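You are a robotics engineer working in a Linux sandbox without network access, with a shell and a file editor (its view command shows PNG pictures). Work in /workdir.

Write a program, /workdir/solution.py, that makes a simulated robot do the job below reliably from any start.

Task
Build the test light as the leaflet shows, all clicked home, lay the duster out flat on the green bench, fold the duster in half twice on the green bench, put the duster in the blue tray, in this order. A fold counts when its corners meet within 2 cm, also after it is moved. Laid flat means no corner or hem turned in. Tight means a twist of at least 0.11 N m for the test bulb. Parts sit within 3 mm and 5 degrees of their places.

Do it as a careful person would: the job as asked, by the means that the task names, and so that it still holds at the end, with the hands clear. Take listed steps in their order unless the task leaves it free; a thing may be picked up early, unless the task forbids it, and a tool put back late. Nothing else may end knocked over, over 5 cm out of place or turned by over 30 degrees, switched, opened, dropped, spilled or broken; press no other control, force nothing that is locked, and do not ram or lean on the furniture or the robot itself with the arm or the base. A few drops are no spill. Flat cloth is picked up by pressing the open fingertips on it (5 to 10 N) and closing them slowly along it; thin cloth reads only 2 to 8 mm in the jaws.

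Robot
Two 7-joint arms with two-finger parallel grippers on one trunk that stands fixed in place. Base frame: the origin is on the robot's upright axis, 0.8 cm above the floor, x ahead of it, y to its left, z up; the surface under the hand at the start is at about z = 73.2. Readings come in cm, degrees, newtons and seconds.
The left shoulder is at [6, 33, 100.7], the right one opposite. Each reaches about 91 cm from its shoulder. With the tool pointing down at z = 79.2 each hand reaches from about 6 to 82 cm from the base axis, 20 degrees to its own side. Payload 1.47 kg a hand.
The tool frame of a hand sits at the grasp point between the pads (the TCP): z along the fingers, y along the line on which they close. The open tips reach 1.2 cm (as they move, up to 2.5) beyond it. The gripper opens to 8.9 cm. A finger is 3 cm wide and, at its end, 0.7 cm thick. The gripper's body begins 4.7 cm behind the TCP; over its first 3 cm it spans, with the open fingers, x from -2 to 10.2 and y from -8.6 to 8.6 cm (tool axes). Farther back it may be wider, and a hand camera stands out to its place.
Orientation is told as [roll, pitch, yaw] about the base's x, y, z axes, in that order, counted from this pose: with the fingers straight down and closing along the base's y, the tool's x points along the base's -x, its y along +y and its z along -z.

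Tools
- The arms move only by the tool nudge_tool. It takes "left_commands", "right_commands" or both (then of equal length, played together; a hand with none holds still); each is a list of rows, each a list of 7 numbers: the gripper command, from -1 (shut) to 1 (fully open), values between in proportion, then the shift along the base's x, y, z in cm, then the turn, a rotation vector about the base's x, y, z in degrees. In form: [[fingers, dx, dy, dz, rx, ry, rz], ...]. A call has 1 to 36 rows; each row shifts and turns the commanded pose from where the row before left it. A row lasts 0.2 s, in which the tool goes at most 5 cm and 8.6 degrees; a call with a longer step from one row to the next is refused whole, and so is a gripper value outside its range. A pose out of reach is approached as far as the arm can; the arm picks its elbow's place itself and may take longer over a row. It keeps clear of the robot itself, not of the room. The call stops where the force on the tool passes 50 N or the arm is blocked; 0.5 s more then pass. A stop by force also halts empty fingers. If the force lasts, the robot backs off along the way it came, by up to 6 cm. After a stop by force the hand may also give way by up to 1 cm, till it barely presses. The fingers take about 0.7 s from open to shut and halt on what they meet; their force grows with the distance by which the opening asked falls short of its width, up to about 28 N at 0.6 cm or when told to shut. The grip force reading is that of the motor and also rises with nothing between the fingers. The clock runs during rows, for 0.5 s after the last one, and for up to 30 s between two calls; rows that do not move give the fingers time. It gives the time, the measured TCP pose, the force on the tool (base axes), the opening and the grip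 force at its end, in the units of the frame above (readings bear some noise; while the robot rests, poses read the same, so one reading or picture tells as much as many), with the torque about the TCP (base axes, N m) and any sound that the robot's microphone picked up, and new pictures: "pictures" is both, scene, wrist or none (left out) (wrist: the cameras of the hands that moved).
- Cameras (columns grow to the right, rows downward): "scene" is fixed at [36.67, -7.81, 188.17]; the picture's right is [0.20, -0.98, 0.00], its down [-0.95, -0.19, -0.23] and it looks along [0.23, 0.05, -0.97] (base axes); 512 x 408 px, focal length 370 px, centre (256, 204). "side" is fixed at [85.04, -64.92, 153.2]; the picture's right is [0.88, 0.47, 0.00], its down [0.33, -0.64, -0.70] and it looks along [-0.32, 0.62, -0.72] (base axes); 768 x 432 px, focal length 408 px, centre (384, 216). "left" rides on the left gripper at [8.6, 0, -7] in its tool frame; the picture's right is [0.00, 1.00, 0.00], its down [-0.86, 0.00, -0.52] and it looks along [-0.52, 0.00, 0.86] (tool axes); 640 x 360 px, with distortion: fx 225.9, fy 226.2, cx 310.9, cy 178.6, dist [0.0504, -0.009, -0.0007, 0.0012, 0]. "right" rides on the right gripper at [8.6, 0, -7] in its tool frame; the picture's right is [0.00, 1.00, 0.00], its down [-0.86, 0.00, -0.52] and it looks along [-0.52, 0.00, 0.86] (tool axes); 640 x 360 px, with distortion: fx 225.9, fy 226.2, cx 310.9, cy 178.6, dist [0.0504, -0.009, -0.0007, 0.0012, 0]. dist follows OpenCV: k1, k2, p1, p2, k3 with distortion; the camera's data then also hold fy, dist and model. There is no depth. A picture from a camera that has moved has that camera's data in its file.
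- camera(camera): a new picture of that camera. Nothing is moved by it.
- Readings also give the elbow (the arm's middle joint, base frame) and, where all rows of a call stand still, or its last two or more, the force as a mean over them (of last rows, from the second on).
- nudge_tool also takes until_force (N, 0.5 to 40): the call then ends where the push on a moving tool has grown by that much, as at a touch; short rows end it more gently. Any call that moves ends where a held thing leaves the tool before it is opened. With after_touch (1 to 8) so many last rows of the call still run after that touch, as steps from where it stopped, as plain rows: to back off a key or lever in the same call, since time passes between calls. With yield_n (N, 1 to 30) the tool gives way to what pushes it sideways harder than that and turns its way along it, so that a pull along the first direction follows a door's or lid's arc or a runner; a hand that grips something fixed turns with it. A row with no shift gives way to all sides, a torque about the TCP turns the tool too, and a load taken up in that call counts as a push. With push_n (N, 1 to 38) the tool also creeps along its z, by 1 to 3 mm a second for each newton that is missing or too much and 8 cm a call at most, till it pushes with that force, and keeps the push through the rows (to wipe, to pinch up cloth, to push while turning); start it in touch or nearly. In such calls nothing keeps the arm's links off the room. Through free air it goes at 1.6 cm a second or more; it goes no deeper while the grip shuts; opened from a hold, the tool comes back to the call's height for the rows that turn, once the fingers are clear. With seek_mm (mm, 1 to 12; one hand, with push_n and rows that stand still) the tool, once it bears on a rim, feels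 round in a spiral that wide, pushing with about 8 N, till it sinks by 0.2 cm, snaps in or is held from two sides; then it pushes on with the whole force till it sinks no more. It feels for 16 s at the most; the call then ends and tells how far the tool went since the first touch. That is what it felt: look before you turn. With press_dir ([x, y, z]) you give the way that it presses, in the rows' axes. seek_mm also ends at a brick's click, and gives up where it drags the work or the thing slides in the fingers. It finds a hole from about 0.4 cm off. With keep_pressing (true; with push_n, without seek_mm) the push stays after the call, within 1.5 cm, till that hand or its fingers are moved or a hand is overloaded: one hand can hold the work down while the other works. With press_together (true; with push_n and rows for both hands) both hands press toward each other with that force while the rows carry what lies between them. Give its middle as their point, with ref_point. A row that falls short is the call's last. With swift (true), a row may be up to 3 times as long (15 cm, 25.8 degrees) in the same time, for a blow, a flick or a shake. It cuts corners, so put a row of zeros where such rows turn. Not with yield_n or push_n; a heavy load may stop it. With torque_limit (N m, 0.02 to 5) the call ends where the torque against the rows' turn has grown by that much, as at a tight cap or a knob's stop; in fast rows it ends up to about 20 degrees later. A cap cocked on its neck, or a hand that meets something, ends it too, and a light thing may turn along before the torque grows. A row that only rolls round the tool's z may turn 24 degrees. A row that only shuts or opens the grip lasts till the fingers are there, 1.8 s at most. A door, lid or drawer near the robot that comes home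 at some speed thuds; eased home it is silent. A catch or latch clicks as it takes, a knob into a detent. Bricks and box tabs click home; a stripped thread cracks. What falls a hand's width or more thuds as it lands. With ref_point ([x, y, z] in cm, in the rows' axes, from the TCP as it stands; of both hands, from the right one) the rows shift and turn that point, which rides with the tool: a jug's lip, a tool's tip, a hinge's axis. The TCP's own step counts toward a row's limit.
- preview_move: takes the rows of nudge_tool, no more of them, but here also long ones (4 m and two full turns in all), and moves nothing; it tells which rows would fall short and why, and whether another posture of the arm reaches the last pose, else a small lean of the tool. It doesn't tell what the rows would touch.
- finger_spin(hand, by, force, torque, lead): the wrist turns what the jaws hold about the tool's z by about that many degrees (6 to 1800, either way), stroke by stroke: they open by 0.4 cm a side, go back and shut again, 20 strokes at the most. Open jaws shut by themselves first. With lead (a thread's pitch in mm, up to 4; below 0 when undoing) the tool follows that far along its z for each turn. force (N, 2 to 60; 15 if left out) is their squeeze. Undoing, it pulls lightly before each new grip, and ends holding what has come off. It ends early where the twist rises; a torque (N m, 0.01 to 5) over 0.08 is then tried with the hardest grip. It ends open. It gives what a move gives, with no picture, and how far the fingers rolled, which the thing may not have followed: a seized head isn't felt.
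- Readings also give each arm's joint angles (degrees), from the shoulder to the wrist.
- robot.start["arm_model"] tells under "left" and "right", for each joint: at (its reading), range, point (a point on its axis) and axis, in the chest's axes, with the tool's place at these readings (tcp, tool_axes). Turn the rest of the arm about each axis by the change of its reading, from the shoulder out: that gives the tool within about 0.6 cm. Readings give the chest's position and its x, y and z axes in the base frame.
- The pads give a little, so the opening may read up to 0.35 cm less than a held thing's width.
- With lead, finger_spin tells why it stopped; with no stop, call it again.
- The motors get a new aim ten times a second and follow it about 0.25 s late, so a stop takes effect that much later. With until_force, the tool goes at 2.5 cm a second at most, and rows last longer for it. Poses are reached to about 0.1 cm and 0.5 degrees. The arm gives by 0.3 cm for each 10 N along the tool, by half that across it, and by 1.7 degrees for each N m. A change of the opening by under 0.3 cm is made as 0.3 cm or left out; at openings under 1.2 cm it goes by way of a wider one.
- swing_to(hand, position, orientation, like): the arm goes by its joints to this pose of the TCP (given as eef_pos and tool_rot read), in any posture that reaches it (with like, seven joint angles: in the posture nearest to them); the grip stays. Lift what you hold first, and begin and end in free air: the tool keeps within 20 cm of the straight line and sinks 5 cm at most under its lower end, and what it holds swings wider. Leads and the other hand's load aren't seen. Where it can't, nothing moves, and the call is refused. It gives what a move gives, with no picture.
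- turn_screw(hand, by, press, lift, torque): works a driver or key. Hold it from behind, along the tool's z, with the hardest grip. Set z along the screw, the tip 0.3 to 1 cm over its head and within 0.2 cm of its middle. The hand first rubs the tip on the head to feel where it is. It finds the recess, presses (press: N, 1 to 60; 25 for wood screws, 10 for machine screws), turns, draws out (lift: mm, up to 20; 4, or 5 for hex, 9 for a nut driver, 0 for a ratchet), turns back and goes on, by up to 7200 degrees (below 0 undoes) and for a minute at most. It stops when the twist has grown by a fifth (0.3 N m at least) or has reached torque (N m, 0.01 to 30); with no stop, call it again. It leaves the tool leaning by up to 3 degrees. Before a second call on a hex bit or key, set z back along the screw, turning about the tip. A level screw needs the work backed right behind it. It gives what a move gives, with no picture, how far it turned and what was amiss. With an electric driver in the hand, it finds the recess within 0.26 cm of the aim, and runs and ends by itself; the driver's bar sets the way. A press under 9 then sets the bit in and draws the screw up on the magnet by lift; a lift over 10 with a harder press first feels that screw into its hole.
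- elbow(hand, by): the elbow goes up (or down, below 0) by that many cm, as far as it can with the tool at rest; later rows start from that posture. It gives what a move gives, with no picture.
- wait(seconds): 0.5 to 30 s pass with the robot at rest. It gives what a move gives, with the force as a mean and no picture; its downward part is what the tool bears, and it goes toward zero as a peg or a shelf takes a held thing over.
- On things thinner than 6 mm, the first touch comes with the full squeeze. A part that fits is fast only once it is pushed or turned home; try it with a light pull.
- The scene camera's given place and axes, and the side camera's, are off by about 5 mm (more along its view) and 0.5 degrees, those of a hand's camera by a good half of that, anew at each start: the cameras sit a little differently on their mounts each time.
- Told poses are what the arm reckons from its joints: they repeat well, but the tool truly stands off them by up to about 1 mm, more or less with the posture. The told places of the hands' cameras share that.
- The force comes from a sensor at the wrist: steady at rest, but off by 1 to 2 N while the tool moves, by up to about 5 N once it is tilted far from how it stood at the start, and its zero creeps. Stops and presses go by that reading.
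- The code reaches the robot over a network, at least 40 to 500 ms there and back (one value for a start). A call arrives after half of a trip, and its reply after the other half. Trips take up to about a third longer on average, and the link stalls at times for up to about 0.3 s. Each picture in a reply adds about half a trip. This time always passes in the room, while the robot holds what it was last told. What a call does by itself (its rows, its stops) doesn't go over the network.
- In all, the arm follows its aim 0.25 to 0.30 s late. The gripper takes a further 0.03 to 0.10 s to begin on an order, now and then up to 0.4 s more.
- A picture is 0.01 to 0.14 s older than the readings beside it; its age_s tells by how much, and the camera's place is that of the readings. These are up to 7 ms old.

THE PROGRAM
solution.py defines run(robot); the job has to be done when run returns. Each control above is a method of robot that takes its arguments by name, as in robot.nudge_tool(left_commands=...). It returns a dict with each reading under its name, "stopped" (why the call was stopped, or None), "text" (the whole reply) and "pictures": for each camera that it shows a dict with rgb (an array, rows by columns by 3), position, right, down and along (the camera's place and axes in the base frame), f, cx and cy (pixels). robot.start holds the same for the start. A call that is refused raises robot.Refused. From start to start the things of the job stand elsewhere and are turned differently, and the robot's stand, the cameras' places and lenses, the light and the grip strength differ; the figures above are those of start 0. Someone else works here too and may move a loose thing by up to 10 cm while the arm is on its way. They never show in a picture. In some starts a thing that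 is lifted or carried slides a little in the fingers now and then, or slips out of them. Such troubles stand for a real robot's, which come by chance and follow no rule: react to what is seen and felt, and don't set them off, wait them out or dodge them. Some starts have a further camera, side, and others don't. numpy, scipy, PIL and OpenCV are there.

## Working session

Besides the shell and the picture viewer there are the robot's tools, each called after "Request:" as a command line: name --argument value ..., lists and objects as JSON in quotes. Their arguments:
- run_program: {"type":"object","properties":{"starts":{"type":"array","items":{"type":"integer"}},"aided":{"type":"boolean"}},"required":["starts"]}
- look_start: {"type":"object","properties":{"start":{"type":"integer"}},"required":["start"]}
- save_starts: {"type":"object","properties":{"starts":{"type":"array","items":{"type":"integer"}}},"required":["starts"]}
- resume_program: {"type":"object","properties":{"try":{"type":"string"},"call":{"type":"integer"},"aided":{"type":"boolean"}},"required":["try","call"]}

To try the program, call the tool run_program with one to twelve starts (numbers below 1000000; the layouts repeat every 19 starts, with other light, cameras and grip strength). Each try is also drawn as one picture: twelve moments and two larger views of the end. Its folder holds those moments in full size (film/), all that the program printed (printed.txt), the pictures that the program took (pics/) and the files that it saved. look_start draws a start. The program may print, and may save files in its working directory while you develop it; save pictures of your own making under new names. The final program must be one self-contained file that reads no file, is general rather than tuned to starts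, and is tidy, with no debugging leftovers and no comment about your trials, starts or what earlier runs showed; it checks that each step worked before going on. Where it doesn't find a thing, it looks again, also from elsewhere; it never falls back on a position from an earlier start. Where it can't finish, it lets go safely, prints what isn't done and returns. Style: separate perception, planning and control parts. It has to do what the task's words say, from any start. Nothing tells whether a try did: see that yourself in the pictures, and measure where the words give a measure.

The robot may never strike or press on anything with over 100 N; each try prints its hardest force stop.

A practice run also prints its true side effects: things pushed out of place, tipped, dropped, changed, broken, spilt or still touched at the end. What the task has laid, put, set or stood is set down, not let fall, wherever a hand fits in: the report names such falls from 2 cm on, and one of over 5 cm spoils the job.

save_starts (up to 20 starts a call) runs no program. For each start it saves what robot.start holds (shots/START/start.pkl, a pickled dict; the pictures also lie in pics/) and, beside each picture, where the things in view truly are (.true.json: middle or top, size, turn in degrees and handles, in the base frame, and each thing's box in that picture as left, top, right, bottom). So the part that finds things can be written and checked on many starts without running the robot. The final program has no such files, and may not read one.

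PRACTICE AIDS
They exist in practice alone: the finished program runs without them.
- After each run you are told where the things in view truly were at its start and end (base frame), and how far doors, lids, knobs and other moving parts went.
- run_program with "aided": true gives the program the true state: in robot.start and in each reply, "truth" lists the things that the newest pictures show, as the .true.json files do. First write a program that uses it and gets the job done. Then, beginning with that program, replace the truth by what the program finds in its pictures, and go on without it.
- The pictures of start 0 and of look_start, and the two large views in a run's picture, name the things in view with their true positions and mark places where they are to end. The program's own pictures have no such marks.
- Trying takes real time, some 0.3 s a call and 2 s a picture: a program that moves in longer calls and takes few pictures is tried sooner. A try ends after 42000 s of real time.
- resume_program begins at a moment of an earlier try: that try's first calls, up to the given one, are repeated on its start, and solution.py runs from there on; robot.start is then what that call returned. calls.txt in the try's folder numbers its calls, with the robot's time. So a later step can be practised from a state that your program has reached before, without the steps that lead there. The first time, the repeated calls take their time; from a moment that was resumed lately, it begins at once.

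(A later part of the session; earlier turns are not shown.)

View /workdir/view/a.png

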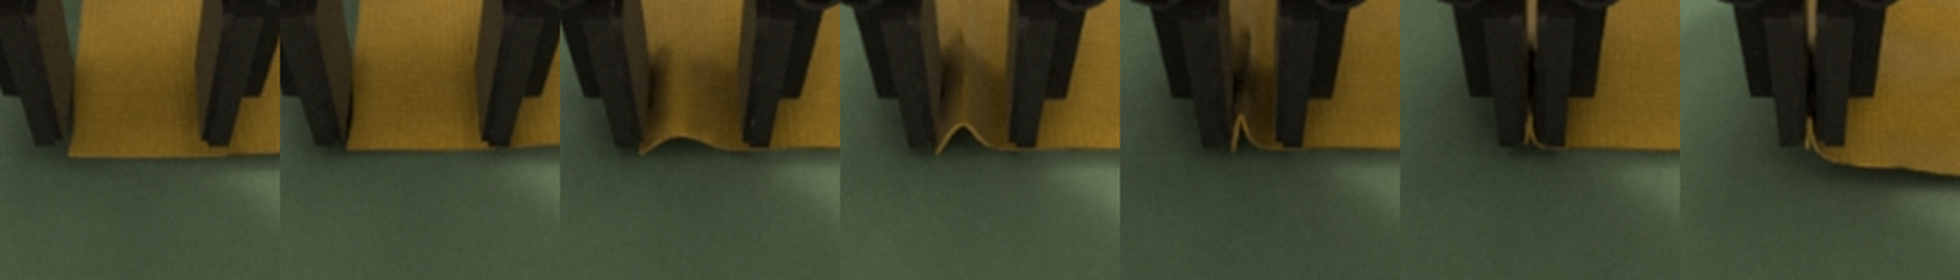

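```bash
cd /workdir && sed -i 's/h.fingers(w,w,\*np.linspace(w,0,n),push_n=push)/h.fingers(w,w,*np.linspace(w,1.2,n),0,0,push_n=push)/' dev/ch.py && cat > dev/e7.py <<'E'
def run(robot):
    L,l,r,F=rig(robot)
    try:
        l.view(); c=fold1(L,l,r,F,short=1.8,low=.7,sweep=4); survey(l,c,'fold1',H=26,half=17)
        peek(l,[c[0]+5,c[1]-12,0],-90,25,20,'right end',60)
        peek(l,[c[0]+5,c[1]+12,0],60,15,20,'left end',60)
    except Exception as e: log('EXC',repr(e))
E
./build.sh dev/ch.py dev/e7.py
```

```text
(no output)
```

Request:
resume_program --try "039_start10" --call 77 --aided true

```text
start 10: the program ran to its end; ended at 232 s after 27 calls; force stops 0; side effects: none; picture: runs/043_start10/film.png
truly, at the start (base frame, cm): skirt ring middle [42.9, -14.4, 73.9], turned -165.0 degrees; bulb holder middle [73.3, -5.7, 75.0], turned 55.0 degrees; test bulb middle [46.6, 0.5, 75.0], turned 160.0 degrees; switch module middle [69.5, -13.2, 74.2], turned 115.0 degrees; fuse bridge middle [62.4, 3.1, 73.7], turned 36.0 degrees; pilot neon middle [49.5, -9.0, 73.7], turned 156.0 degrees; probe terminal middle [60.5, -23.7, 73.7], turned 92.0 degrees; duster middle [54.9, 20.9, 74.7], its own corners [[49.1, 29.4, 73.1], [50.1, 19.6, 73.2], [55.7, 14.1, 75.4], [60.2, 25.5, 73.1]], 30% lying open; green bench top [65.2, -29.4, 73.0], turned -98.0 degrees; blue tray top [61.2, 45.5, 73.4], turned -98.0 degrees; solder reel middle [50.1, -39.3, 77.4], turned -98.0 degrees; folded beige shorts middle [46.5, -41.3, 75.4], turned -97.0 degrees; folded beige shorts middle [44.5, -42.5, 73.8], turned -100.0 degrees; leaflet middle [89.4, -8.0, 86.3], turned -93.0 degrees; red tape middle [42.4, -46.7, 77.2], turned -98.0 degrees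; dish middle [67.5, -47.9, 74.1], turned -98.0 degrees
truly, at the end (base frame, cm): skirt ring middle [42.9, -14.4, 73.9], turned -165.0 degrees; bulb holder middle [73.3, -5.7, 75.0], turned 55.0 degrees; test bulb middle [48.5, -1.4, 75.0], turned -60.0 degrees; switch module middle [69.5, -13.2, 74.2], turned 115.0 degrees; fuse bridge middle [74.4, 3.5, 73.7], turned 70.0 degrees; pilot neon middle [49.5, -9.0, 73.7], turned 156.0 degrees; probe terminal middle [60.5, -23.7, 73.7], turned 92.0 degrees; duster middle [61.8, 20.5, 73.3], its own corners [[67.3, 34.4, 73.6], [64.9, 7.1, 73.9], [65.2, 6.1, 73.4], [67.4, 33.6, 73.1]], 46% lying open; green bench top [65.2, -29.4, 73.0], turned -98.0 degrees; blue tray top [61.2, 45.5, 73.4], turned -98.0 degrees; blue tray middle [61.2, 45.5, 74.4], turned -98.0 degrees; red tape middle [42.4, -46.7, 77.2], turned -98.0 degrees; solder reel middle [50.1, -39.3, 77.4], turned -98.0 degrees; folded beige shorts middle [46.5, -41.3, 75.4], turned -97.0 degrees; folded beige shorts middle [44.5, -42.5, 73.8], turned -100.0 degrees; dish middle [67.5, -47.9, 74.1], turned -98.0 degrees
```

```bash
cd /workdir && ./last.sh 0.9
```

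```text
  52 pinch left 0.23 [ 0.17 -0.01  2.56]
 120 pinch right 0.23 [0.13 0.14 2.57]
 150 end 0.16 [[5.2, 44.8, 1.0], [6.5, 17.8, 0.3], [7.3, 16.6, 0.1], [5.7, 44.5, 0.1]]
 161 open 2.5 [[4.8, 44.8, 0.7], [6.7, 17.8, 0.6], [7.5, 16.7, 0.2], [5.8, 44.4, 0.1]]
 170 swept 2.5 [[7.1, 45.2, 0.8], [6.6, 17.8, 0.5], [7.5, 16.7, 0.2], [5.8, 44.4, 0.1]]
 183 fold1 t224 0.46 [[5.6, 45.2, 0.6], [7.0, 17.8, 0.9], [7.4, 16.8, 0.4], [5.8, 44.4, 0.1]]
104 231.4 s camera
```

View /workdir/view/a.png

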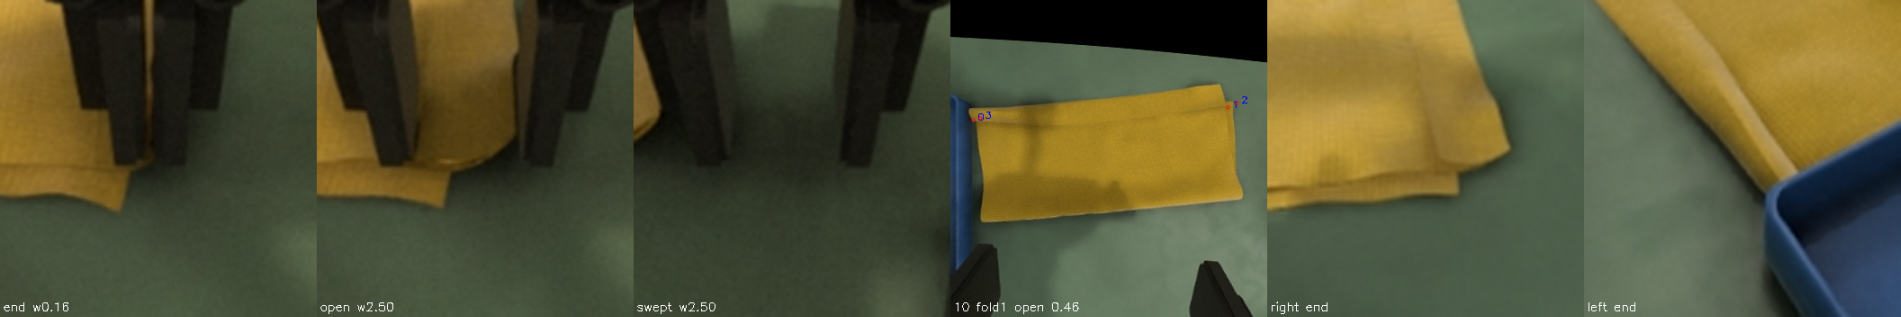

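```bash
cd /workdir
python - <<'E'
s=open('/workdir/dev/ch.py').read()
s=s[:s.index('def fold1')]+s[s.index('def peek'):]
s+='''
def pinch2(hs,ps,Rs,w,push=6,n=5):
    both(hs,[tipp([*p,5],R,w) for p,R in zip(ps,Rs)],[tipp([*p,.4+1.5*abs(R[2,0])],R,w) for p,R in zip(ps,Rs)],opening=w)
    ws=[w,w,*np.linspace(w,1.2,n),0]
    x=hs[0].link.call('nudge_tool',**{h.side+'_commands':[h.row(np.eye(4),np.eye(4),v) for v in ws] for h in hs},push_n=push)
    for h in hs: h.commanded=None
    log('pinch',[(h.opening,h.read('wrist_force')[2]) for h in hs])
def fold1(L,l,r,F,depth=1.3,inset=3.2,over=0,sweep=3,low=.8,w=3.5,lean=0):
    NL,NR,FL,FR=sorted_corners(F); hs=(l,r)
    along=unit(FL+FR-NL-NR); across=unit(NL-NR+FL-FR); az=bearing(along)
    p=[NL+along*(depth-1.5)-across*inset,NR+along*(depth-1.5)+across*inset]
    q=[FL+along*over-across*inset,FR+along*over+across*inset]
    for h,a in zip(hs,p): h.swing(easy(h,[*a,16],az))
    pinch2(hs,p,[attitude(az,along*lean)]*2,w)
    st=[]
    for t in np.linspace(0,1,9)[1:]:
        s=(1-np.cos(np.pi*t))/2; z=low*s+9.5*np.sin(np.pi*t)
        st.append([easy(h,[*(a+(b-a)*s),z],az) for h,a,b in zip(hs,p,q)])
    both(hs,*st[:1],step=2.5); snap(l,'up'); both(hs,*st[1:],step=2.5)
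    snap(l,'end')
    both(hs,st[-1],st[-1],opening=w); snap(l,'open')
    both(hs,[easy(h,[*(b+along*sweep),low],az,w) for h,b in zip(hs,q)],step=1); snap(l,'swept')
    both(hs,[easy(h,[*(b+along*sweep),8],az,w) for h,b in zip(hs,q)],[easy(h,[*(b-along*4),16],az,w) for h,b in zip(hs,q)])
    r.swing(easy(r,[*(r.shoulder[:2]+heading(-10)*38),24],-10))
    return (NL+NR+3*FL+3*FR)/8
'''
s=s.replace("[80:220,259:399]","[60:260,229:429]")
open('/workdir/dev/ch.py','w').write(s)
E
cat > dev/e7.py <<'E'
def run(robot):
    L,l,r,F=rig(robot)
    try:
        l.view(); c=fold1(L,l,r,F); survey(l,c,'fold1',H=26,half=17)
        peek(l,[c[0]+5,c[1]-10,0],-70,25,20,'right end',70)
        peek(l,[c[0]+5,c[1]+10,0],30,15,20,'left end',70)
    except Exception as e: log('EXC',repr(e))
E
./build.sh dev/ch.py dev/e7.py
```

```text
(no output)
```

Request:
resume_program --try "039_start10" --call 77 --aided true

```text
start 10: the program ran to its end; ended at 211 s after 26 calls; force stops 0; side effects: none; picture: runs/044_start10/film.png
truly, at the start (base frame, cm): skirt ring middle [42.9, -14.4, 73.9], turned -165.0 degrees; bulb holder middle [73.3, -5.7, 75.0], turned 55.0 degrees; test bulb middle [46.6, 0.5, 75.0], turned 160.0 degrees; switch module middle [69.5, -13.2, 74.2], turned 115.0 degrees; fuse bridge middle [62.4, 3.1, 73.7], turned 36.0 degrees; pilot neon middle [49.5, -9.0, 73.7], turned 156.0 degrees; probe terminal middle [60.5, -23.7, 73.7], turned 92.0 degrees; duster middle [54.9, 20.9, 74.7], its own corners [[49.1, 29.4, 73.1], [50.1, 19.6, 73.2], [55.7, 14.1, 75.4], [60.2, 25.5, 73.1]], 30% lying open; green bench top [65.2, -29.4, 73.0], turned -98.0 degrees; blue tray top [61.2, 45.5, 73.4], turned -98.0 degrees; solder reel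 middle [50.1, -39.3, 77.4], turned -98.0 degrees; folded beige shorts middle [46.5, -41.3, 75.4], turned -97.0 degrees; folded beige shorts middle [44.5, -42.5, 73.8], turned -100.0 degrees; leaflet middle [89.4, -8.0, 86.3], turned -93.0 degrees; red tape middle [42.4, -46.7, 77.2], turned -98.0 degrees; dish middle [67.5, -47.9, 74.1], turned -98.0 degrees
truly, at the end (base frame, cm): skirt ring middle [42.9, -14.4, 73.9], turned -165.0 degrees; bulb holder middle [73.3, -5.7, 75.0], turned 55.0 degrees; test bulb middle [48.5, -1.4, 75.0], turned -60.0 degrees; switch module middle [69.5, -13.2, 74.2], turned 115.0 degrees; fuse bridge middle [74.4, 3.5, 73.7], turned 70.0 degrees; pilot neon middle [49.5, -9.0, 73.7], turned 156.0 degrees; probe terminal middle [60.5, -23.7, 73.7], turned 92.0 degrees; duster middle [67.7, 18.7, 73.3], its own corners [[70.3, 31.8, 73.5], [71.1, 8.5, 73.4], [72.0, 5.4, 73.1], [68.6, 32.7, 73.1]], 51% lying open; green bench top [65.2, -29.4, 73.0], turned -98.0 degrees; blue tray top [61.1, 46.0, 73.4], turned -97.0 degrees; blue tray middle [61.1, 46.0, 74.4], turned -97.0 degrees; red tape middle [42.4, -46.7, 77.2], turned -98.0 degrees; solder reel middle [50.1, -39.3, 77.4], turned -98.0 degrees; folded beige shorts middle [46.5, -41.3, 75.4], turned -97.0 degrees; folded beige shorts middle [44.5, -42.5, 73.8], turned -100.0 degrees; dish middle [67.5, -47.9, 74.1], turned -98.0 degrees
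```

```bash
cd /workdir && ./last.sh 0.8
```

```text
  47 pinch [(0.35, np.float64(6.8)), (0.31, np.float64(6.2))]
  56 up 0.43 [[-20.2, 39.9, 2.0], [-16.9, 18.2, 2.0], [9.6, 17.7, 0.3], [6.0, 45.2, 0.1]]
  82 end 0.43 [[6.1, 42.2, 0.4], [9.3, 19.7, 0.3], [11.2, 17.7, 0.1], [5.3, 44.8, 0.1]]
  98 open 3.43 [[6.0, 44.6, 0.4], [9.2, 21.4, 0.5], [11.3, 18.1, 0.1], [5.3, 44.9, 0.1]]
 109 swept 3.43 [[9.0, 42.9, 0.3], [13.1, 20.3, 0.3], [14.4, 17.2, 0.1], [7.1, 43.6, 0.1]]
 122 fold1 t203 0.51 [[8.9, 43.0, 0.5], [13.0, 20.0, 0.4], [14.3, 17.1, 0.1], [7.1, 43.6, 0.1]]
103 210.4 s camera
```

View /workdir/view/a.png

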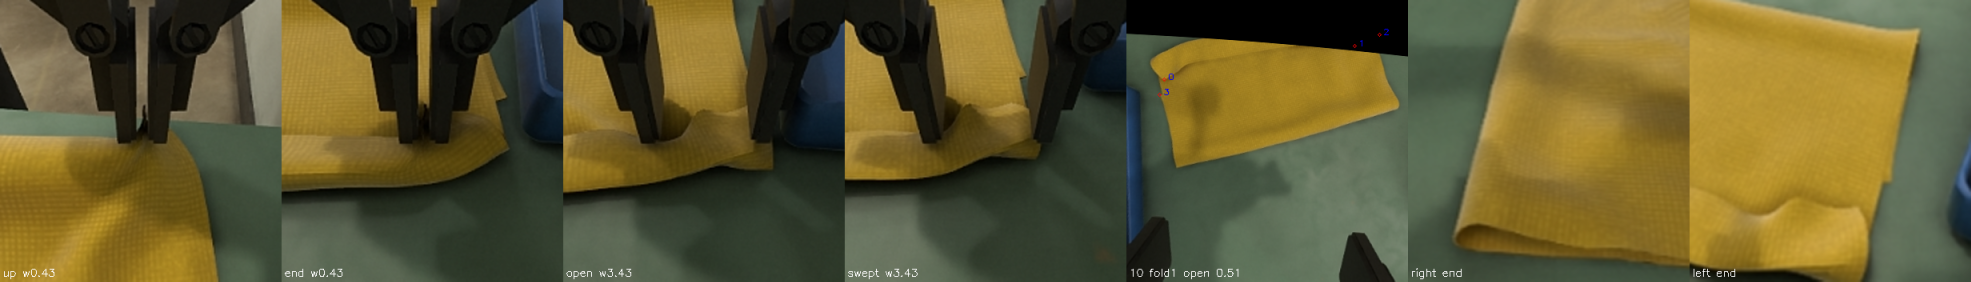

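```bash
cd /workdir
cat >> dev/ch.py <<'E'
def zfold(L,hs,F,ps,along,azs,ends,depth=2.2,w=3.5,run=19,side=27.3,see=True):
    """ps pinch points; ends(): the bottom edge's places under each hand"""
    for h,a,b in zip(hs,ps,azs): h.swing(easy(h,[*a,16],b))
    pinch2(hs,ps,[easy(h,[*a,0],b)[:3,:3] for h,a,b in zip(hs,ps,azs)],w)
    hang=side-depth-w/2
    at=lambda s,z:[easy(h,[*(a+along*s),z],b) for h,a,b in zip(hs,ps,azs)]
    c=np.mean(ps,0)+along*8
    both(hs,at(0,3),at(2,12),at(1,hang+1.5),step=3)
    if see: sideview(L,F,[*c,10],'hang')
    both(hs,at(7,hang-1.2),at(13,hang-5),at(run,hang-13),step=2)
    if see: sideview(L,F,[*c,10],'laid')
    both(hs,at(run-4,8),at(run-9,4.5),step=2)
    snap(hs[0],'back'); qs=[e+along*depth for e in ends()]
    both(hs,[easy(h,[*q,2.5],b) for h,q,b in zip(hs,qs,azs)],step=2); snap(hs[0],'over'); qs=[e+along*depth for e in ends()]
    both(hs,[easy(h,[*q,.7],b) for h,q,b in zip(hs,qs,azs)],step=2)
    L.call('nudge_tool',**{h.side+'_commands':[h.row(np.eye(4),np.eye(4),v) for v in(0,0,1.3,2,2.8,w+.2,w+.2)] for h in hs},push_n=3)
    for h in hs: h.commanded=None
    snap(hs[0],'open')
    both(hs,[easy(h,[*q,8],b,w) for h,q,b in zip(hs,qs,azs)],[easy(h,[*q,16],b,w) for h,q,b in zip(hs,qs,azs)])
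def sideview(L,F,c,tag):
    p=L.call('camera',camera='side')['pictures']['side']; v=View(p,inverse(F)@View.told_pose(p))
    save_top(cv2.resize(cv2.getRectSubPix(v.rgb[...,::-1].copy(),(180,180),tuple(v.project(c))),(352,352),interpolation=cv2.INTER_CUBIC),tag); log(tag,corners(F).round(1).tolist())
def park(r): r.swing(easy(r,[*(r.shoulder[:2]+heading(-10)*38),24],-10))
E
cat > dev/e7.py <<'E'
def run(robot):
    L,l,r,F=rig(robot)
    try:
        l.view(); NL,NR,FL,FR=sorted_corners(F); along=unit(FL+FR-NL-NR); across=unit(NL-NR+FL-FR)
        i,j=[np.argmin(length(corners(F)[:,:2]-p)) for p in(FL,FR)]
        zfold(L,(l,r),F,[NL+along*2.2-across*1.5,NR+along*2.2+across*1.5],along,[bearing(across),bearing(-across)],lambda:[corners(F)[i,:2]-across*1.5,corners(F)[j,:2]+across*1.5])
        park(r); c=corners(F).mean(0)[:2]+along*6; survey(l,c,'fold1',H=30,half=17)
        peek(l,[c[0]-4,c[1]-12,0],-90,25,20,'right end',70)
    except Exception as e: log('EXC',repr(e))
E
./build.sh dev/ch.py dev/e7.py
```

```text
(no output)
```

Request:
resume_program --try "039_start10" --call 77 --aided true

```text
start 10: the program ran to its end; ended at 217 s after 27 calls; force stops 0; side effects: none; picture: runs/045_start10/film.png
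truly, at the start (base frame, cm): skirt ring middle [42.9, -14.4, 73.9], turned -165.0 degrees; bulb holder middle [73.3, -5.7, 75.0], turned 55.0 degrees; test bulb middle [46.6, 0.5, 75.0], turned 160.0 degrees; switch module middle [69.5, -13.2, 74.2], turned 115.0 degrees; fuse bridge middle [62.4, 3.1, 73.7], turned 36.0 degrees; pilot neon middle [49.5, -9.0, 73.7], turned 156.0 degrees; probe terminal middle [60.5, -23.7, 73.7], turned 92.0 degrees; duster middle [54.9, 20.9, 74.7], its own corners [[49.1, 29.4, 73.1], [50.1, 19.6, 73.2], [55.7, 14.1, 75.4], [60.2, 25.5, 73.1]], 30% lying open; green bench top [65.2, -29.4, 73.0], turned -98.0 degrees; blue tray top [61.2, 45.5, 73.4], turned -98.0 degrees; solder reel middle [50.1, -39.3, 77.4], turned -98.0 degrees; folded beige shorts middle [46.5, -41.3, 75.4], turned -97.0 degrees; folded beige shorts middle [44.5, -42.5, 73.8], turned -100.0 degrees; leaflet middle [89.4, -8.0, 86.3], turned -93.0 degrees; red tape middle [42.4, -46.7, 77.2], turned -98.0 degrees; dish middle [67.5, -47.9, 74.1], turned -98.0 degrees
truly, at the end (base frame, cm): skirt ring middle [42.9, -14.4, 73.9], turned -165.0 degrees; bulb holder middle [73.3, -5.7, 75.0], turned 55.0 degrees; test bulb middle [48.5, -1.4, 75.0], turned -60.0 degrees; switch module middle [69.5, -13.2, 74.2], turned 115.0 degrees; fuse bridge middle [74.4, 3.5, 73.7], turned 70.0 degrees; pilot neon middle [49.5, -9.0, 73.7], turned 156.0 degrees; probe terminal middle [60.5, -23.7, 73.7], turned 92.0 degrees; duster middle [53.4, 21.0, 73.3], its own corners [[52.1, 35.1, 73.1], [44.9, 8.8, 73.1], [45.7, 8.0, 73.1], [49.6, 35.3, 73.1]], 47% lying open; green bench top [65.2, -29.4, 73.0], turned -98.0 degrees; blue tray top [61.2, 45.5, 73.4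], turned -98.0 degrees; red tape middle [42.4, -46.7, 77.2], turned -98.0 degrees; solder reel middle [50.1, -39.3, 77.4], turned -98.0 degrees; folded beige shorts middle [46.5, -41.3, 75.4], turned -97.0 degrees; folded beige shorts middle [44.5, -42.5, 73.8], turned -100.0 degrees; dish middle [67.5, -47.9, 74.1], turned -98.0 degrees; blue tray middle [61.2, 45.5, 74.4], turned -98.0 degrees
```

```bash
cd /workdir && ./last.sh 0.8
```

```text
  65 pinch [(0.16, np.float64(4.4)), (0.23, np.float64(5.3))]
  83 hang [[-16.2, 42.4, 23.1], [-15.0, 15.4, 23.2], [-12.0, 16.0, 1.1], [-15.3, 42.7, 1.7]]
 103 laid [[2.2, 44.1, 9.1], [3.2, 17.0, 9.1], [-11.5, 15.7, 0.1], [-13.6, 43.1, 0.1]]
 119 back 0.16 [[-7.8, 43.3, 3.0], [-5.8, 16.2, 3.3], [-11.5, 15.7, 0.1], [-13.6, 43.1, 0.1]]
 131 over 0.16 [[-11.4, 43.0, 0.8], [-9.9, 15.9, 1.2], [-11.9, 15.6, 0.1], [-13.6, 43.1, 0.1]]
 154 open 3.74 [[-9.5, 43.7, 0.2], [-12.9, 16.7, 0.1], [-12.1, 16.0, 0.1], [-12.1, 43.6, 0.1]]
 167 fold1 t214 0.47 [[-9.6, 43.7, 0.1], [-13.0, 16.7, 0.1], [-12.1, 16.0, 0.1], [-12.1, 43.6, 0.1]]
104 216.6 s camera
```

View /workdir/view/a.png

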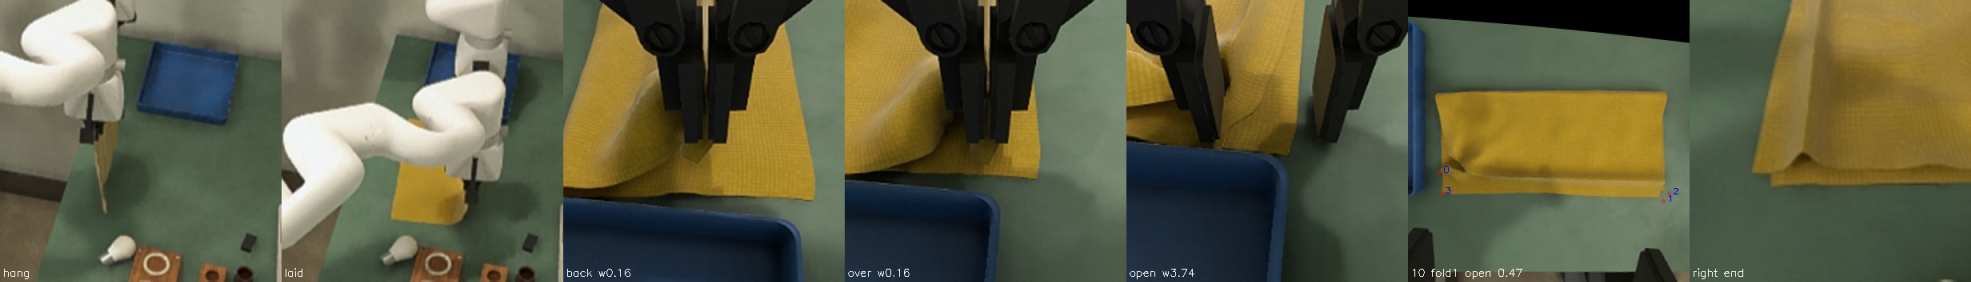

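```bash
cd /workdir && sed -i 's/\[60:260,229:429\]/[80:230,254:404]/' dev/ch.py && cat > dev/e7.py <<'E'
def run(robot):
    L,l,r,F=rig(robot)
    try:
        l.view(); NL,NR,FL,FR=sorted_corners(F); slide(l,FR+[-1,1],[3,-3],push=4,step=2,z=.4); l.view()
        for k,(w,depth,push,n) in enumerate([(3.5,2.2,6,5),(4.5,2.8,6,8),(4.5,2.0,6,8),(5.5,3.3,6,8)]):
            NL,NR,FL,FR=C=sorted_corners(F); along=unit(FL+FR-NL-NR)*(1 if k<2 else -1); across=unit(NL-NR+FL-FR)*(1 if k%2==0 else -1)
            a=C[k]+along*depth-across*1.8; b=bearing(across); h=l
            h.swing(easy(h,[*a,14],b)); R=easy(h,[*a,0],b)[:3,:3]
            h.move(tipp([*a,5],R,w),tipp([*a,.4],R,w),opening=w)
            h.fingers(w,w,*np.linspace(w,1.3,n),push_n=push); snap(h,'%s %s'%(w,depth))
            h.fingers(0); lift(h,3); snap(h,'up'); h.move(tipp([*a,.4],R,0)); h.fingers(0,1.3,2.5,w,w,push_n=3); snap(h,'open'); lift(h,5)
    except Exception as e: log('EXC',repr(e))
E
./build.sh dev/ch.py dev/e7.py
```

```text
(no output)
```

Request:
resume_program --try "039_start10" --call 77 --aided true

```text
start 10: the program ran to its end; ended at 257 s after 53 calls; force stops 0; side effects: none; picture: runs/046_start10/film.png
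truly, at the start (base frame, cm): skirt ring middle [42.9, -14.4, 73.9], turned -165.0 degrees; bulb holder middle [73.3, -5.7, 75.0], turned 55.0 degrees; test bulb middle [46.6, 0.5, 75.0], turned 160.0 degrees; switch module middle [69.5, -13.2, 74.2], turned 115.0 degrees; fuse bridge middle [62.4, 3.1, 73.7], turned 36.0 degrees; pilot neon middle [49.5, -9.0, 73.7], turned 156.0 degrees; probe terminal middle [60.5, -23.7, 73.7], turned 92.0 degrees; duster middle [54.9, 20.9, 74.7], its own corners [[49.1, 29.4, 73.1], [50.1, 19.6, 73.2], [55.7, 14.1, 75.4], [60.2, 25.5, 73.1]], 30% lying open; green bench top [65.2, -29.4, 73.0], turned -98.0 degrees; blue tray top [61.2, 45.5, 73.4], turned -98.0 degrees; solder reel middle [50.1, -39.3, 77.4], turned -98.0 degrees; folded beige shorts middle [46.5, -41.3, 75.4], turned -97.0 degrees; folded beige shorts middle [44.5, -42.5, 73.8], turned -100.0 degrees; leaflet middle [89.4, -8.0, 86.3], turned -93.0 degrees; red tape middle [42.4, -46.7, 77.2], turned -98.0 degrees; dish middle [67.5, -47.9, 74.1], turned -98.0 degrees
truly, at the end (base frame, cm): skirt ring middle [42.9, -14.4, 73.9], turned -165.0 degrees; bulb holder middle [73.3, -5.7, 75.0], turned 55.0 degrees; test bulb middle [48.5, -1.4, 75.0], turned -60.0 degrees; switch module middle [69.5, -13.2, 74.2], turned 115.0 degrees; fuse bridge middle [74.4, 3.5, 73.7], turned 70.0 degrees; pilot neon middle [49.5, -9.0, 73.7], turned 156.0 degrees; probe terminal middle [60.5, -23.7, 73.7], turned 92.0 degrees; duster middle [58.4, 17.4, 73.2], its own corners [[47.0, 32.5, 73.1], [44.3, 5.1, 73.1], [67.8, 2.7, 73.1], [73.5, 28.8, 73.1]], 94% lying open; green bench top [65.2, -29.4, 73.0], turned -98.0 degrees; blue tray top [61.2, 45.5, 73.4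], turned -98.0 degrees; red tape middle [42.4, -46.7, 77.2], turned -98.0 degrees; solder reel middle [50.1, -39.3, 77.4], turned -98.0 degrees; folded beige shorts middle [46.5, -41.3, 75.4], turned -97.0 degrees; folded beige shorts middle [44.5, -42.5, 73.8], turned -100.0 degrees; leaflet middle [89.4, -8.0, 86.3], turned -93.0 degrees; dish middle [67.5, -47.9, 74.1], turned -98.0 degrees
```

```bash
cd /workdir && ./last.sh 0.8 | cut -c1-30
```

```text
  13 slide [ 3.04 -2.92 -0.34]
  36 3.5 2.2 1.25 [[-15.7, 40.
  51 up 0.16 [[-14.7, 40.5, 2.
  68 open 3.55 [[-16.3, 40.8, 
  92 4.5 2.8 1.29 [[-17.0, 40.
 106 up 0.2 [[-17.3, 40.5, 0.1
 123 open 4.52 [[-17.1, 40.6, 
 145 4.5 2.0 1.29 [[-15.7, 42.
 157 up 1.01 [[-14.9, 42.6, 0.
 171 open 4.52 [[-14.9, 42.6, 
 193 5.5 3.3 1.33 [[-14.8, 40.
 225 up 0.23 [[-14.2, 40.4, 0.
 241 open 5.54 [[-14.2, 40.4, 
130 256.5 s nudge_tool
```

View /workdir/view/a.png

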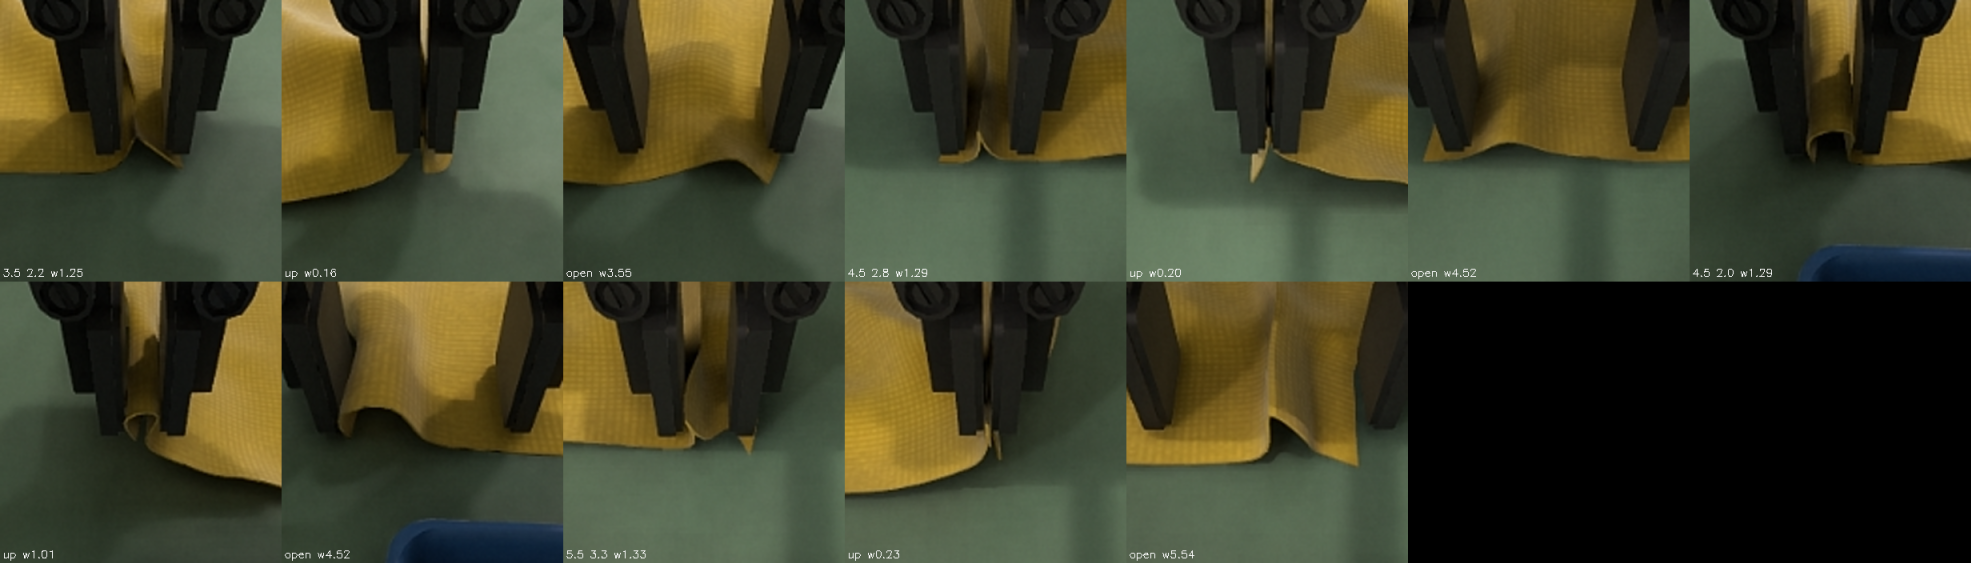

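```bash
cd /workdir
python - <<'E'
s=open('/workdir/dev/ch.py').read()
s=s.replace("depth=2.2,w=3.5,run=19,side=27.3,see=True):","depth=1.9,w=3.5,run=19,hang=24.5,see=True,low=.6):").replace("    hang=side-depth-w/2\n","")
s=s.replace("[*q,.7]","[*q,low]")
s=s.replace("for v in(0,0,1.3,2,2.8,w+.2,w+.2)] for h in hs},push_n=3)","for v in(1.3,2.5,4,5)] for h in hs})")
open('/workdir/dev/ch.py','w').write(s)
s=open('/workdir/dev/e7.py','w').write('''def run(robot):
    L,l,r,F=rig(robot)
    try:
        l.view(); NL,NR,FL,FR=sorted_corners(F); slide(l,FR+[-1,1],[3,-3],push=4,step=2,z=.4)
        l.view(); NL,NR,FL,FR=sorted_corners(F); along=unit(FL+FR-NL-NR); across=unit(NL-NR+FL-FR)
        i,j=[np.argmin(length(corners(F)[:,:2]-p)) for p in(FL,FR)]
        zfold(L,(l,r),F,[NL+along*1.3-across*1.6,NR+along*1.3+across*1.6],along,[bearing(across),bearing(-across)],lambda:[corners(F)[i,:2]-across*1.6,corners(F)[j,:2]+across*1.6],w=3.2,see=False)
        park(r); c=corners(F).mean(0)[:2]+along*6; survey(l,c,'fold1',H=30,half=17)
        peek(l,[c[0]-4,c[1]-12,0],-90,25,20,'right end',70)
    except Exception as e: log('EXC',repr(e))
''')
E
./build.sh dev/ch.py dev/e7.py
```

```text
(no output)
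```

Request:
resume_program --try "039_start10" --call 77 --aided true

```text
start 10: the program ran to its end; ended at 227 s after 29 calls; force stops 0; side effects: none; picture: runs/047_start10/film.png
truly, at the start (base frame, cm): skirt ring middle [42.9, -14.4, 73.9], turned -165.0 degrees; bulb holder middle [73.3, -5.7, 75.0], turned 55.0 degrees; test bulb middle [46.6, 0.5, 75.0], turned 160.0 degrees; switch module middle [69.5, -13.2, 74.2], turned 115.0 degrees; fuse bridge middle [62.4, 3.1, 73.7], turned 36.0 degrees; pilot neon middle [49.5, -9.0, 73.7], turned 156.0 degrees; probe terminal middle [60.5, -23.7, 73.7], turned 92.0 degrees; duster middle [54.9, 20.9, 74.7], its own corners [[49.1, 29.4, 73.1], [50.1, 19.6, 73.2], [55.7, 14.1, 75.4], [60.2, 25.5, 73.1]], 30% lying open; green bench top [65.2, -29.4, 73.0], turned -98.0 degrees; blue tray top [61.2, 45.5, 73.4], turned -98.0 degrees; solder reel middle [50.1, -39.3, 77.4], turned -98.0 degrees; folded beige shorts middle [46.5, -41.3, 75.4], turned -97.0 degrees; folded beige shorts middle [44.5, -42.5, 73.8], turned -100.0 degrees; leaflet middle [89.4, -8.0, 86.3], turned -93.0 degrees; red tape middle [42.4, -46.7, 77.2], turned -98.0 degrees; dish middle [67.5, -47.9, 74.1], turned -98.0 degrees
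truly, at the end (base frame, cm): skirt ring middle [42.9, -14.4, 73.9], turned -165.0 degrees; bulb holder middle [73.3, -5.7, 75.0], turned 55.0 degrees; test bulb middle [48.5, -1.4, 75.0], turned -60.0 degrees; switch module middle [69.5, -13.2, 74.2], turned 115.0 degrees; fuse bridge middle [74.4, 3.5, 73.7], turned 70.0 degrees; pilot neon middle [49.5, -9.0, 73.7], turned 156.0 degrees; probe terminal middle [60.5, -23.7, 73.7], turned 92.0 degrees; duster middle [53.6, 18.0, 73.2], its own corners [[49.3, 32.2, 73.2], [47.0, 5.1, 73.5], [45.9, 4.8, 73.1], [48.4, 32.2, 73.1]], 50% lying open; green bench top [65.2, -29.4, 73.0], turned -98.0 degrees; blue tray top [61.2, 45.5, 73.4], turned -98.0 degrees; red tape middle [42.4, -46.7, 77.2], turned -98.0 degrees; solder reel middle [50.1, -39.3, 77.4], turned -98.0 degrees; folded beige shorts middle [46.5, -41.3, 75.4], turned -97.0 degrees; folded beige shorts middle [44.5, -42.5, 73.8], turned -100.0 degrees; dish middle [67.5, -47.9, 74.1], turned -98.0 degrees; leaflet middle [89.4, -8.0, 86.3], turned -93.0 degrees
```

```bash
cd /workdir && ./last.sh 0.8
```

```text
  12 slide [ 3.04 -2.92 -0.34] [-0.7  0.9  4.5] 8 None
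  82 pinch [(0.23, np.float64(5.3)), (0.23, np.float64(5.1))]
 135 back 0.23 [[-5.6, 41.2, 4.5], [-3.5, 14.1, 4.8], [-10.5, 12.9, 0.1], [-12.6, 40.3, 0.1]]
 145 over 0.23 [[-10.6, 40.5, 2.4], [-8.5, 13.3, 2.8], [-11.4, 12.8, 0.1], [-12.8, 40.3, 0.1]]
 162 open 5.03 [[-11.9, 40.5, 0.2], [-10.4, 13.3, 0.5], [-11.5, 12.9, 0.1], [-12.8, 40.3, 0.1]]
 172 fold1 t223 0.5 [[-11.9, 40.5, 0.2], [-10.4, 13.3, 0.5], [-11.5, 12.9, 0.1], [-12.8, 40.3, 0.1]]
106 226.8 s camera
```

View /workdir/view/a.png

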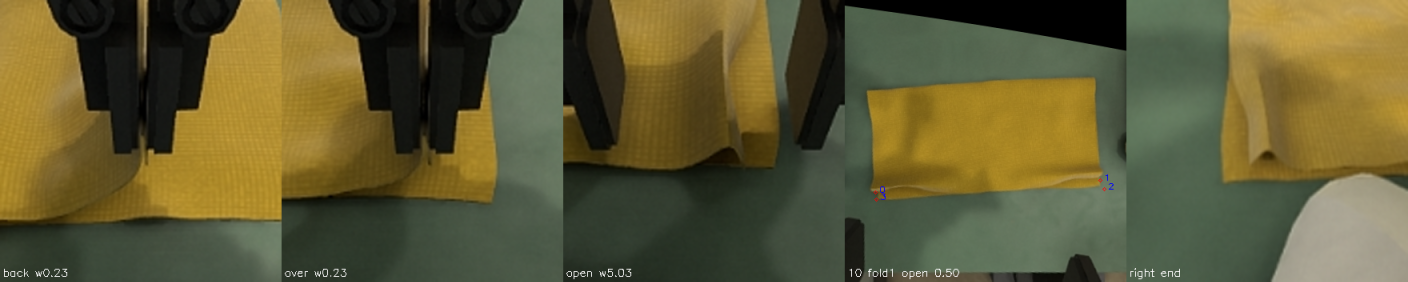

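```bash
cd /workdir
cat > dev/e7.py <<'E'
def run(robot):
    L,l,r,F=rig(robot)
    try:
        l.view(); C=corners(F)[:,:2]; along=unit(C[2]-C[3]); across=np.array([-along[1],along[0]])
        l.swing(easy(l,[*C[0],14],90))
        for k,s in((0,1),(1,-1)):
            P=easy(l,[*(C[k]+along*s*1.4+across*.5),.3],-90*s); l.move(raised(P,6),raised(P,1.5),opening=0); l.move(P,step=.5); l.fingers(0,0,0,push_n=5); l.move(raised(l.pose,2)); snap(l,'ironed'); lift(l,5)
        zfold(L,(l,),F,[C[3]+across*6.5+along*1.9],along,[bearing(across)],lambda:[corners(F)[2,:2]+across*6.5],w=4.5,depth=2.5,hang=23.5)
        c=corners(F).mean(0)[:2]+along*6+across*6; survey(l,c,'fold2',H=26,half=12)
        peek(l,[c[0],c[1]+5,0],80,25,22,'left end',100)
    except Exception as e: log('EXC',repr(e))
E
./build.sh dev/ch.py dev/e7.py
```

```text
(no output)
```

Request:
resume_program --try "047_start10" --call 106 --aided true

```text
start 10: the program ran to its end; ended at 301 s after 38 calls; force stops 0; side effects: none; picture: runs/048_start10/film.png
truly, at the start (base frame, cm): skirt ring middle [42.9, -14.4, 73.9], turned -165.0 degrees; bulb holder middle [73.3, -5.7, 75.0], turned 55.0 degrees; test bulb middle [46.6, 0.5, 75.0], turned 160.0 degrees; switch module middle [69.5, -13.2, 74.2], turned 115.0 degrees; fuse bridge middle [62.4, 3.1, 73.7], turned 36.0 degrees; pilot neon middle [49.5, -9.0, 73.7], turned 156.0 degrees; probe terminal middle [60.5, -23.7, 73.7], turned 92.0 degrees; duster middle [54.9, 20.9, 74.7], its own corners [[49.1, 29.4, 73.1], [50.1, 19.6, 73.2], [55.7, 14.1, 75.4], [60.2, 25.5, 73.1]], 30% lying open; green bench top [65.2, -29.4, 73.0], turned -98.0 degrees; blue tray top [61.2, 45.5, 73.4], turned -98.0 degrees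; solder reel middle [50.1, -39.3, 77.4], turned -98.0 degrees; folded beige shorts middle [46.5, -41.3, 75.4], turned -97.0 degrees; folded beige shorts middle [44.5, -42.5, 73.8], turned -100.0 degrees; leaflet middle [89.4, -8.0, 86.3], turned -93.0 degrees; red tape middle [42.4, -46.7, 77.2], turned -98.0 degrees; dish middle [67.5, -47.9, 74.1], turned -98.0 degrees
truly, at the end (base frame, cm): skirt ring middle [42.9, -14.4, 73.9], turned -165.0 degrees; bulb holder middle [73.3, -5.7, 75.0], turned 55.0 degrees; test bulb middle [48.5, -1.4, 75.0], turned -60.0 degrees; switch module middle [69.5, -13.2, 74.2], turned 115.0 degrees; fuse bridge middle [74.4, 3.5, 73.7], turned 70.0 degrees; pilot neon middle [49.5, -9.0, 73.7], turned 156.0 degrees; probe terminal middle [60.5, -23.7, 73.7], turned 92.0 degrees; duster middle [56.1, 20.4, 73.6], its own corners [[53.5, 29.6, 73.2], [49.0, 24.8, 74.0], [51.1, 27.2, 73.1], [51.9, 28.9, 73.1]], 27% lying open; green bench top [65.2, -29.4, 73.0], turned -98.0 degrees; blue tray top [61.2, 45.5, 73.4], turned -98.0 degrees; blue tray middle [61.2, 45.5, 74.4], turned -98.0 degrees; red tape middle [42.4, -46.7, 77.2], turned -98.0 degrees; solder reel middle [50.1, -39.3, 77.4], turned -98.0 degrees; folded beige shorts middle [46.5, -41.3, 75.4], turned -97.0 degrees; folded beige shorts middle [44.5, -42.5, 73.8], turned -100.0 degrees; dish middle [67.5, -47.9, 74.1], turned -98.0 degrees
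```

```bash
cd /workdir && ./last.sh 0.8
```

```text
 202 ironed 0.0 [[-13.0, 40.4, 0.2], [-10.3, 13.3, 0.5], [-11.5, 12.9, 0.1], [-13.0, 40.2, 0.1]]
 227 ironed 0.0 [[-13.0, 40.4, 0.2], [-11.0, 13.2, 0.2], [-11.5, 12.8, 0.1], [-13.0, 40.2, 0.1]]
 288 pinch [(0.27, np.float64(6.1))]
 309 hang [[-12.0, 40.5, 25.7], [-11.5, 36.6, 1.0], [-9.6, 36.2, 0.1], [-11.8, 40.7, 24.2]]
 334 laid [[-10.8, 22.4, 11.5], [-11.1, 33.8, 1.0], [-9.4, 36.4, 0.1], [-10.7, 22.6, 9.9]]
 353 back 0.27 [[-10.7, 31.8, 5.3], [-11.1, 33.8, 1.0], [-9.3, 36.4, 0.1], [-11.2, 31.3, 3.6]]
 369 over 0.27 [[-7.0, 37.7, 3.5], [-11.2, 33.8, 1.0], [-9.4, 36.5, 0.1], [-7.7, 37.4, 2.6]]
 392 open 4.95 [[-7.4, 38.5, 0.2], [-11.2, 33.1, 1.0], [-9.4, 35.8, 0.1], [-8.9, 37.6, 0.1]]
 400 fold2 t297 0.27 [[-7.4, 38.5, 0.2], [-11.2, 33.1, 1.0], [-9.4, 35.8, 0.1], [-8.9, 37.6, 0.1]]
144 300.5 s camera
```

View /workdir/view/a.png

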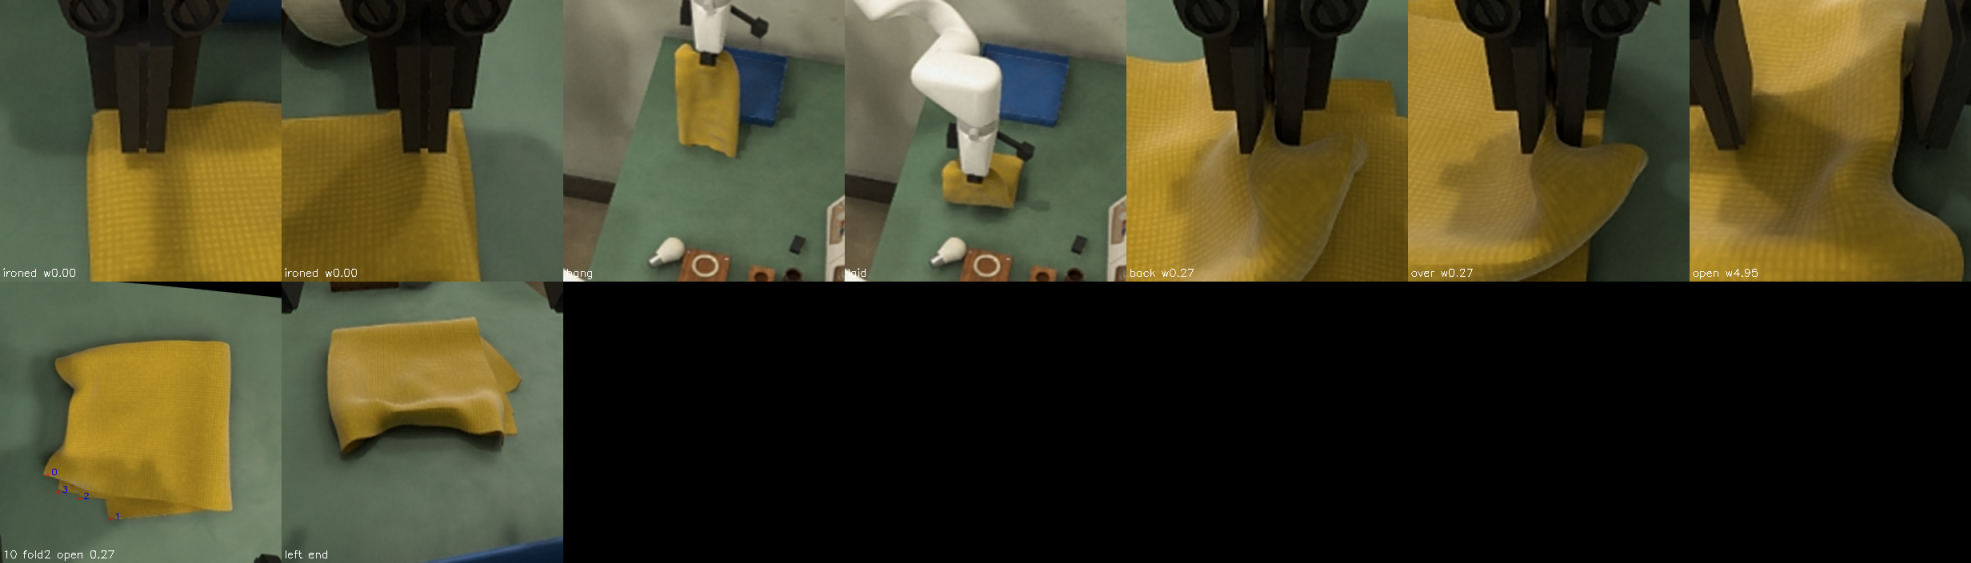

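```bash
cd /workdir
cat >> dev/ch.py <<'E'
def midfold(L,hs,F,ps,along,azs,w=4.5,hang=12,run=15,lean=30,push=6,see=True):
    for h,a,b in zip(hs,ps,azs): h.swing(easy(h,[*a,14],b))
    pinch2(hs,ps,[easy(h,[*a,0],b)[:3,:3] for h,a,b in zip(hs,ps,azs)],w,push=push,n=7)
    at=lambda s,z,k=0:[easy(h,[*(a+along*s),z],b,lean=-along*lean*k) for h,a,b in zip(hs,ps,azs)]
    c=np.mean(ps,0); s0=-6
    both(hs,at(0,2),step=2); snap(hs[0],'up')
    both(hs,at(0,hang-2),at(0,hang+1.5),at(s0,hang+1.5),step=2.5)
    if see: sideview(L,F,[*c,8],'hang')
    both(hs,at(s0+4,hang-.8),at(s0+8,hang-3.5,.3),at(s0+run-3,4,.7),at(s0+run,1,1),step=1.5)
    snap(hs[0],'laid')
    L.call('nudge_tool',**{h.side+'_commands':[h.row(np.eye(4),pose_of([*along*.5,.3]),v) for v in(1.3,2.2,3,3,3,3)] for h in hs})
    for h in hs: h.commanded=None
    snap(hs[0],'open'); both(hs,at(s0+run+4,10))
E
cat > dev/e7.py <<'E'
def run(robot):
    L,l,r,F=rig(robot)
    try:
        l.view(); C=corners(F)[:,:2]; along=unit(C[2]-C[3]); across=np.array([-along[1],along[0]])
        midfold(L,(l,),F,[(C[2]+C[3])/2+across*6.7],along,[bearing(across)])
        c=corners(F).mean(0)[:2]+along*6+across*6; survey(l,c,'fold2',H=26,half=12)
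        peek(l,[c[0],c[1]+2,0],110,25,22,'left end',100)
    except Exception as e: log('EXC',repr(e))
E
./build.sh dev/ch.py dev/e7.py; sed -n 120,126p runs/048_start10/calls.txt
```

```text
120 255.7 s nudge_tool
121 257.4 s nudge_tool
122 258.5 s nudge_tool
123 259.0 s camera
124 260.6 s nudge_tool
125 264.0 s swing_to
126 266.0 s nudge_tool
```

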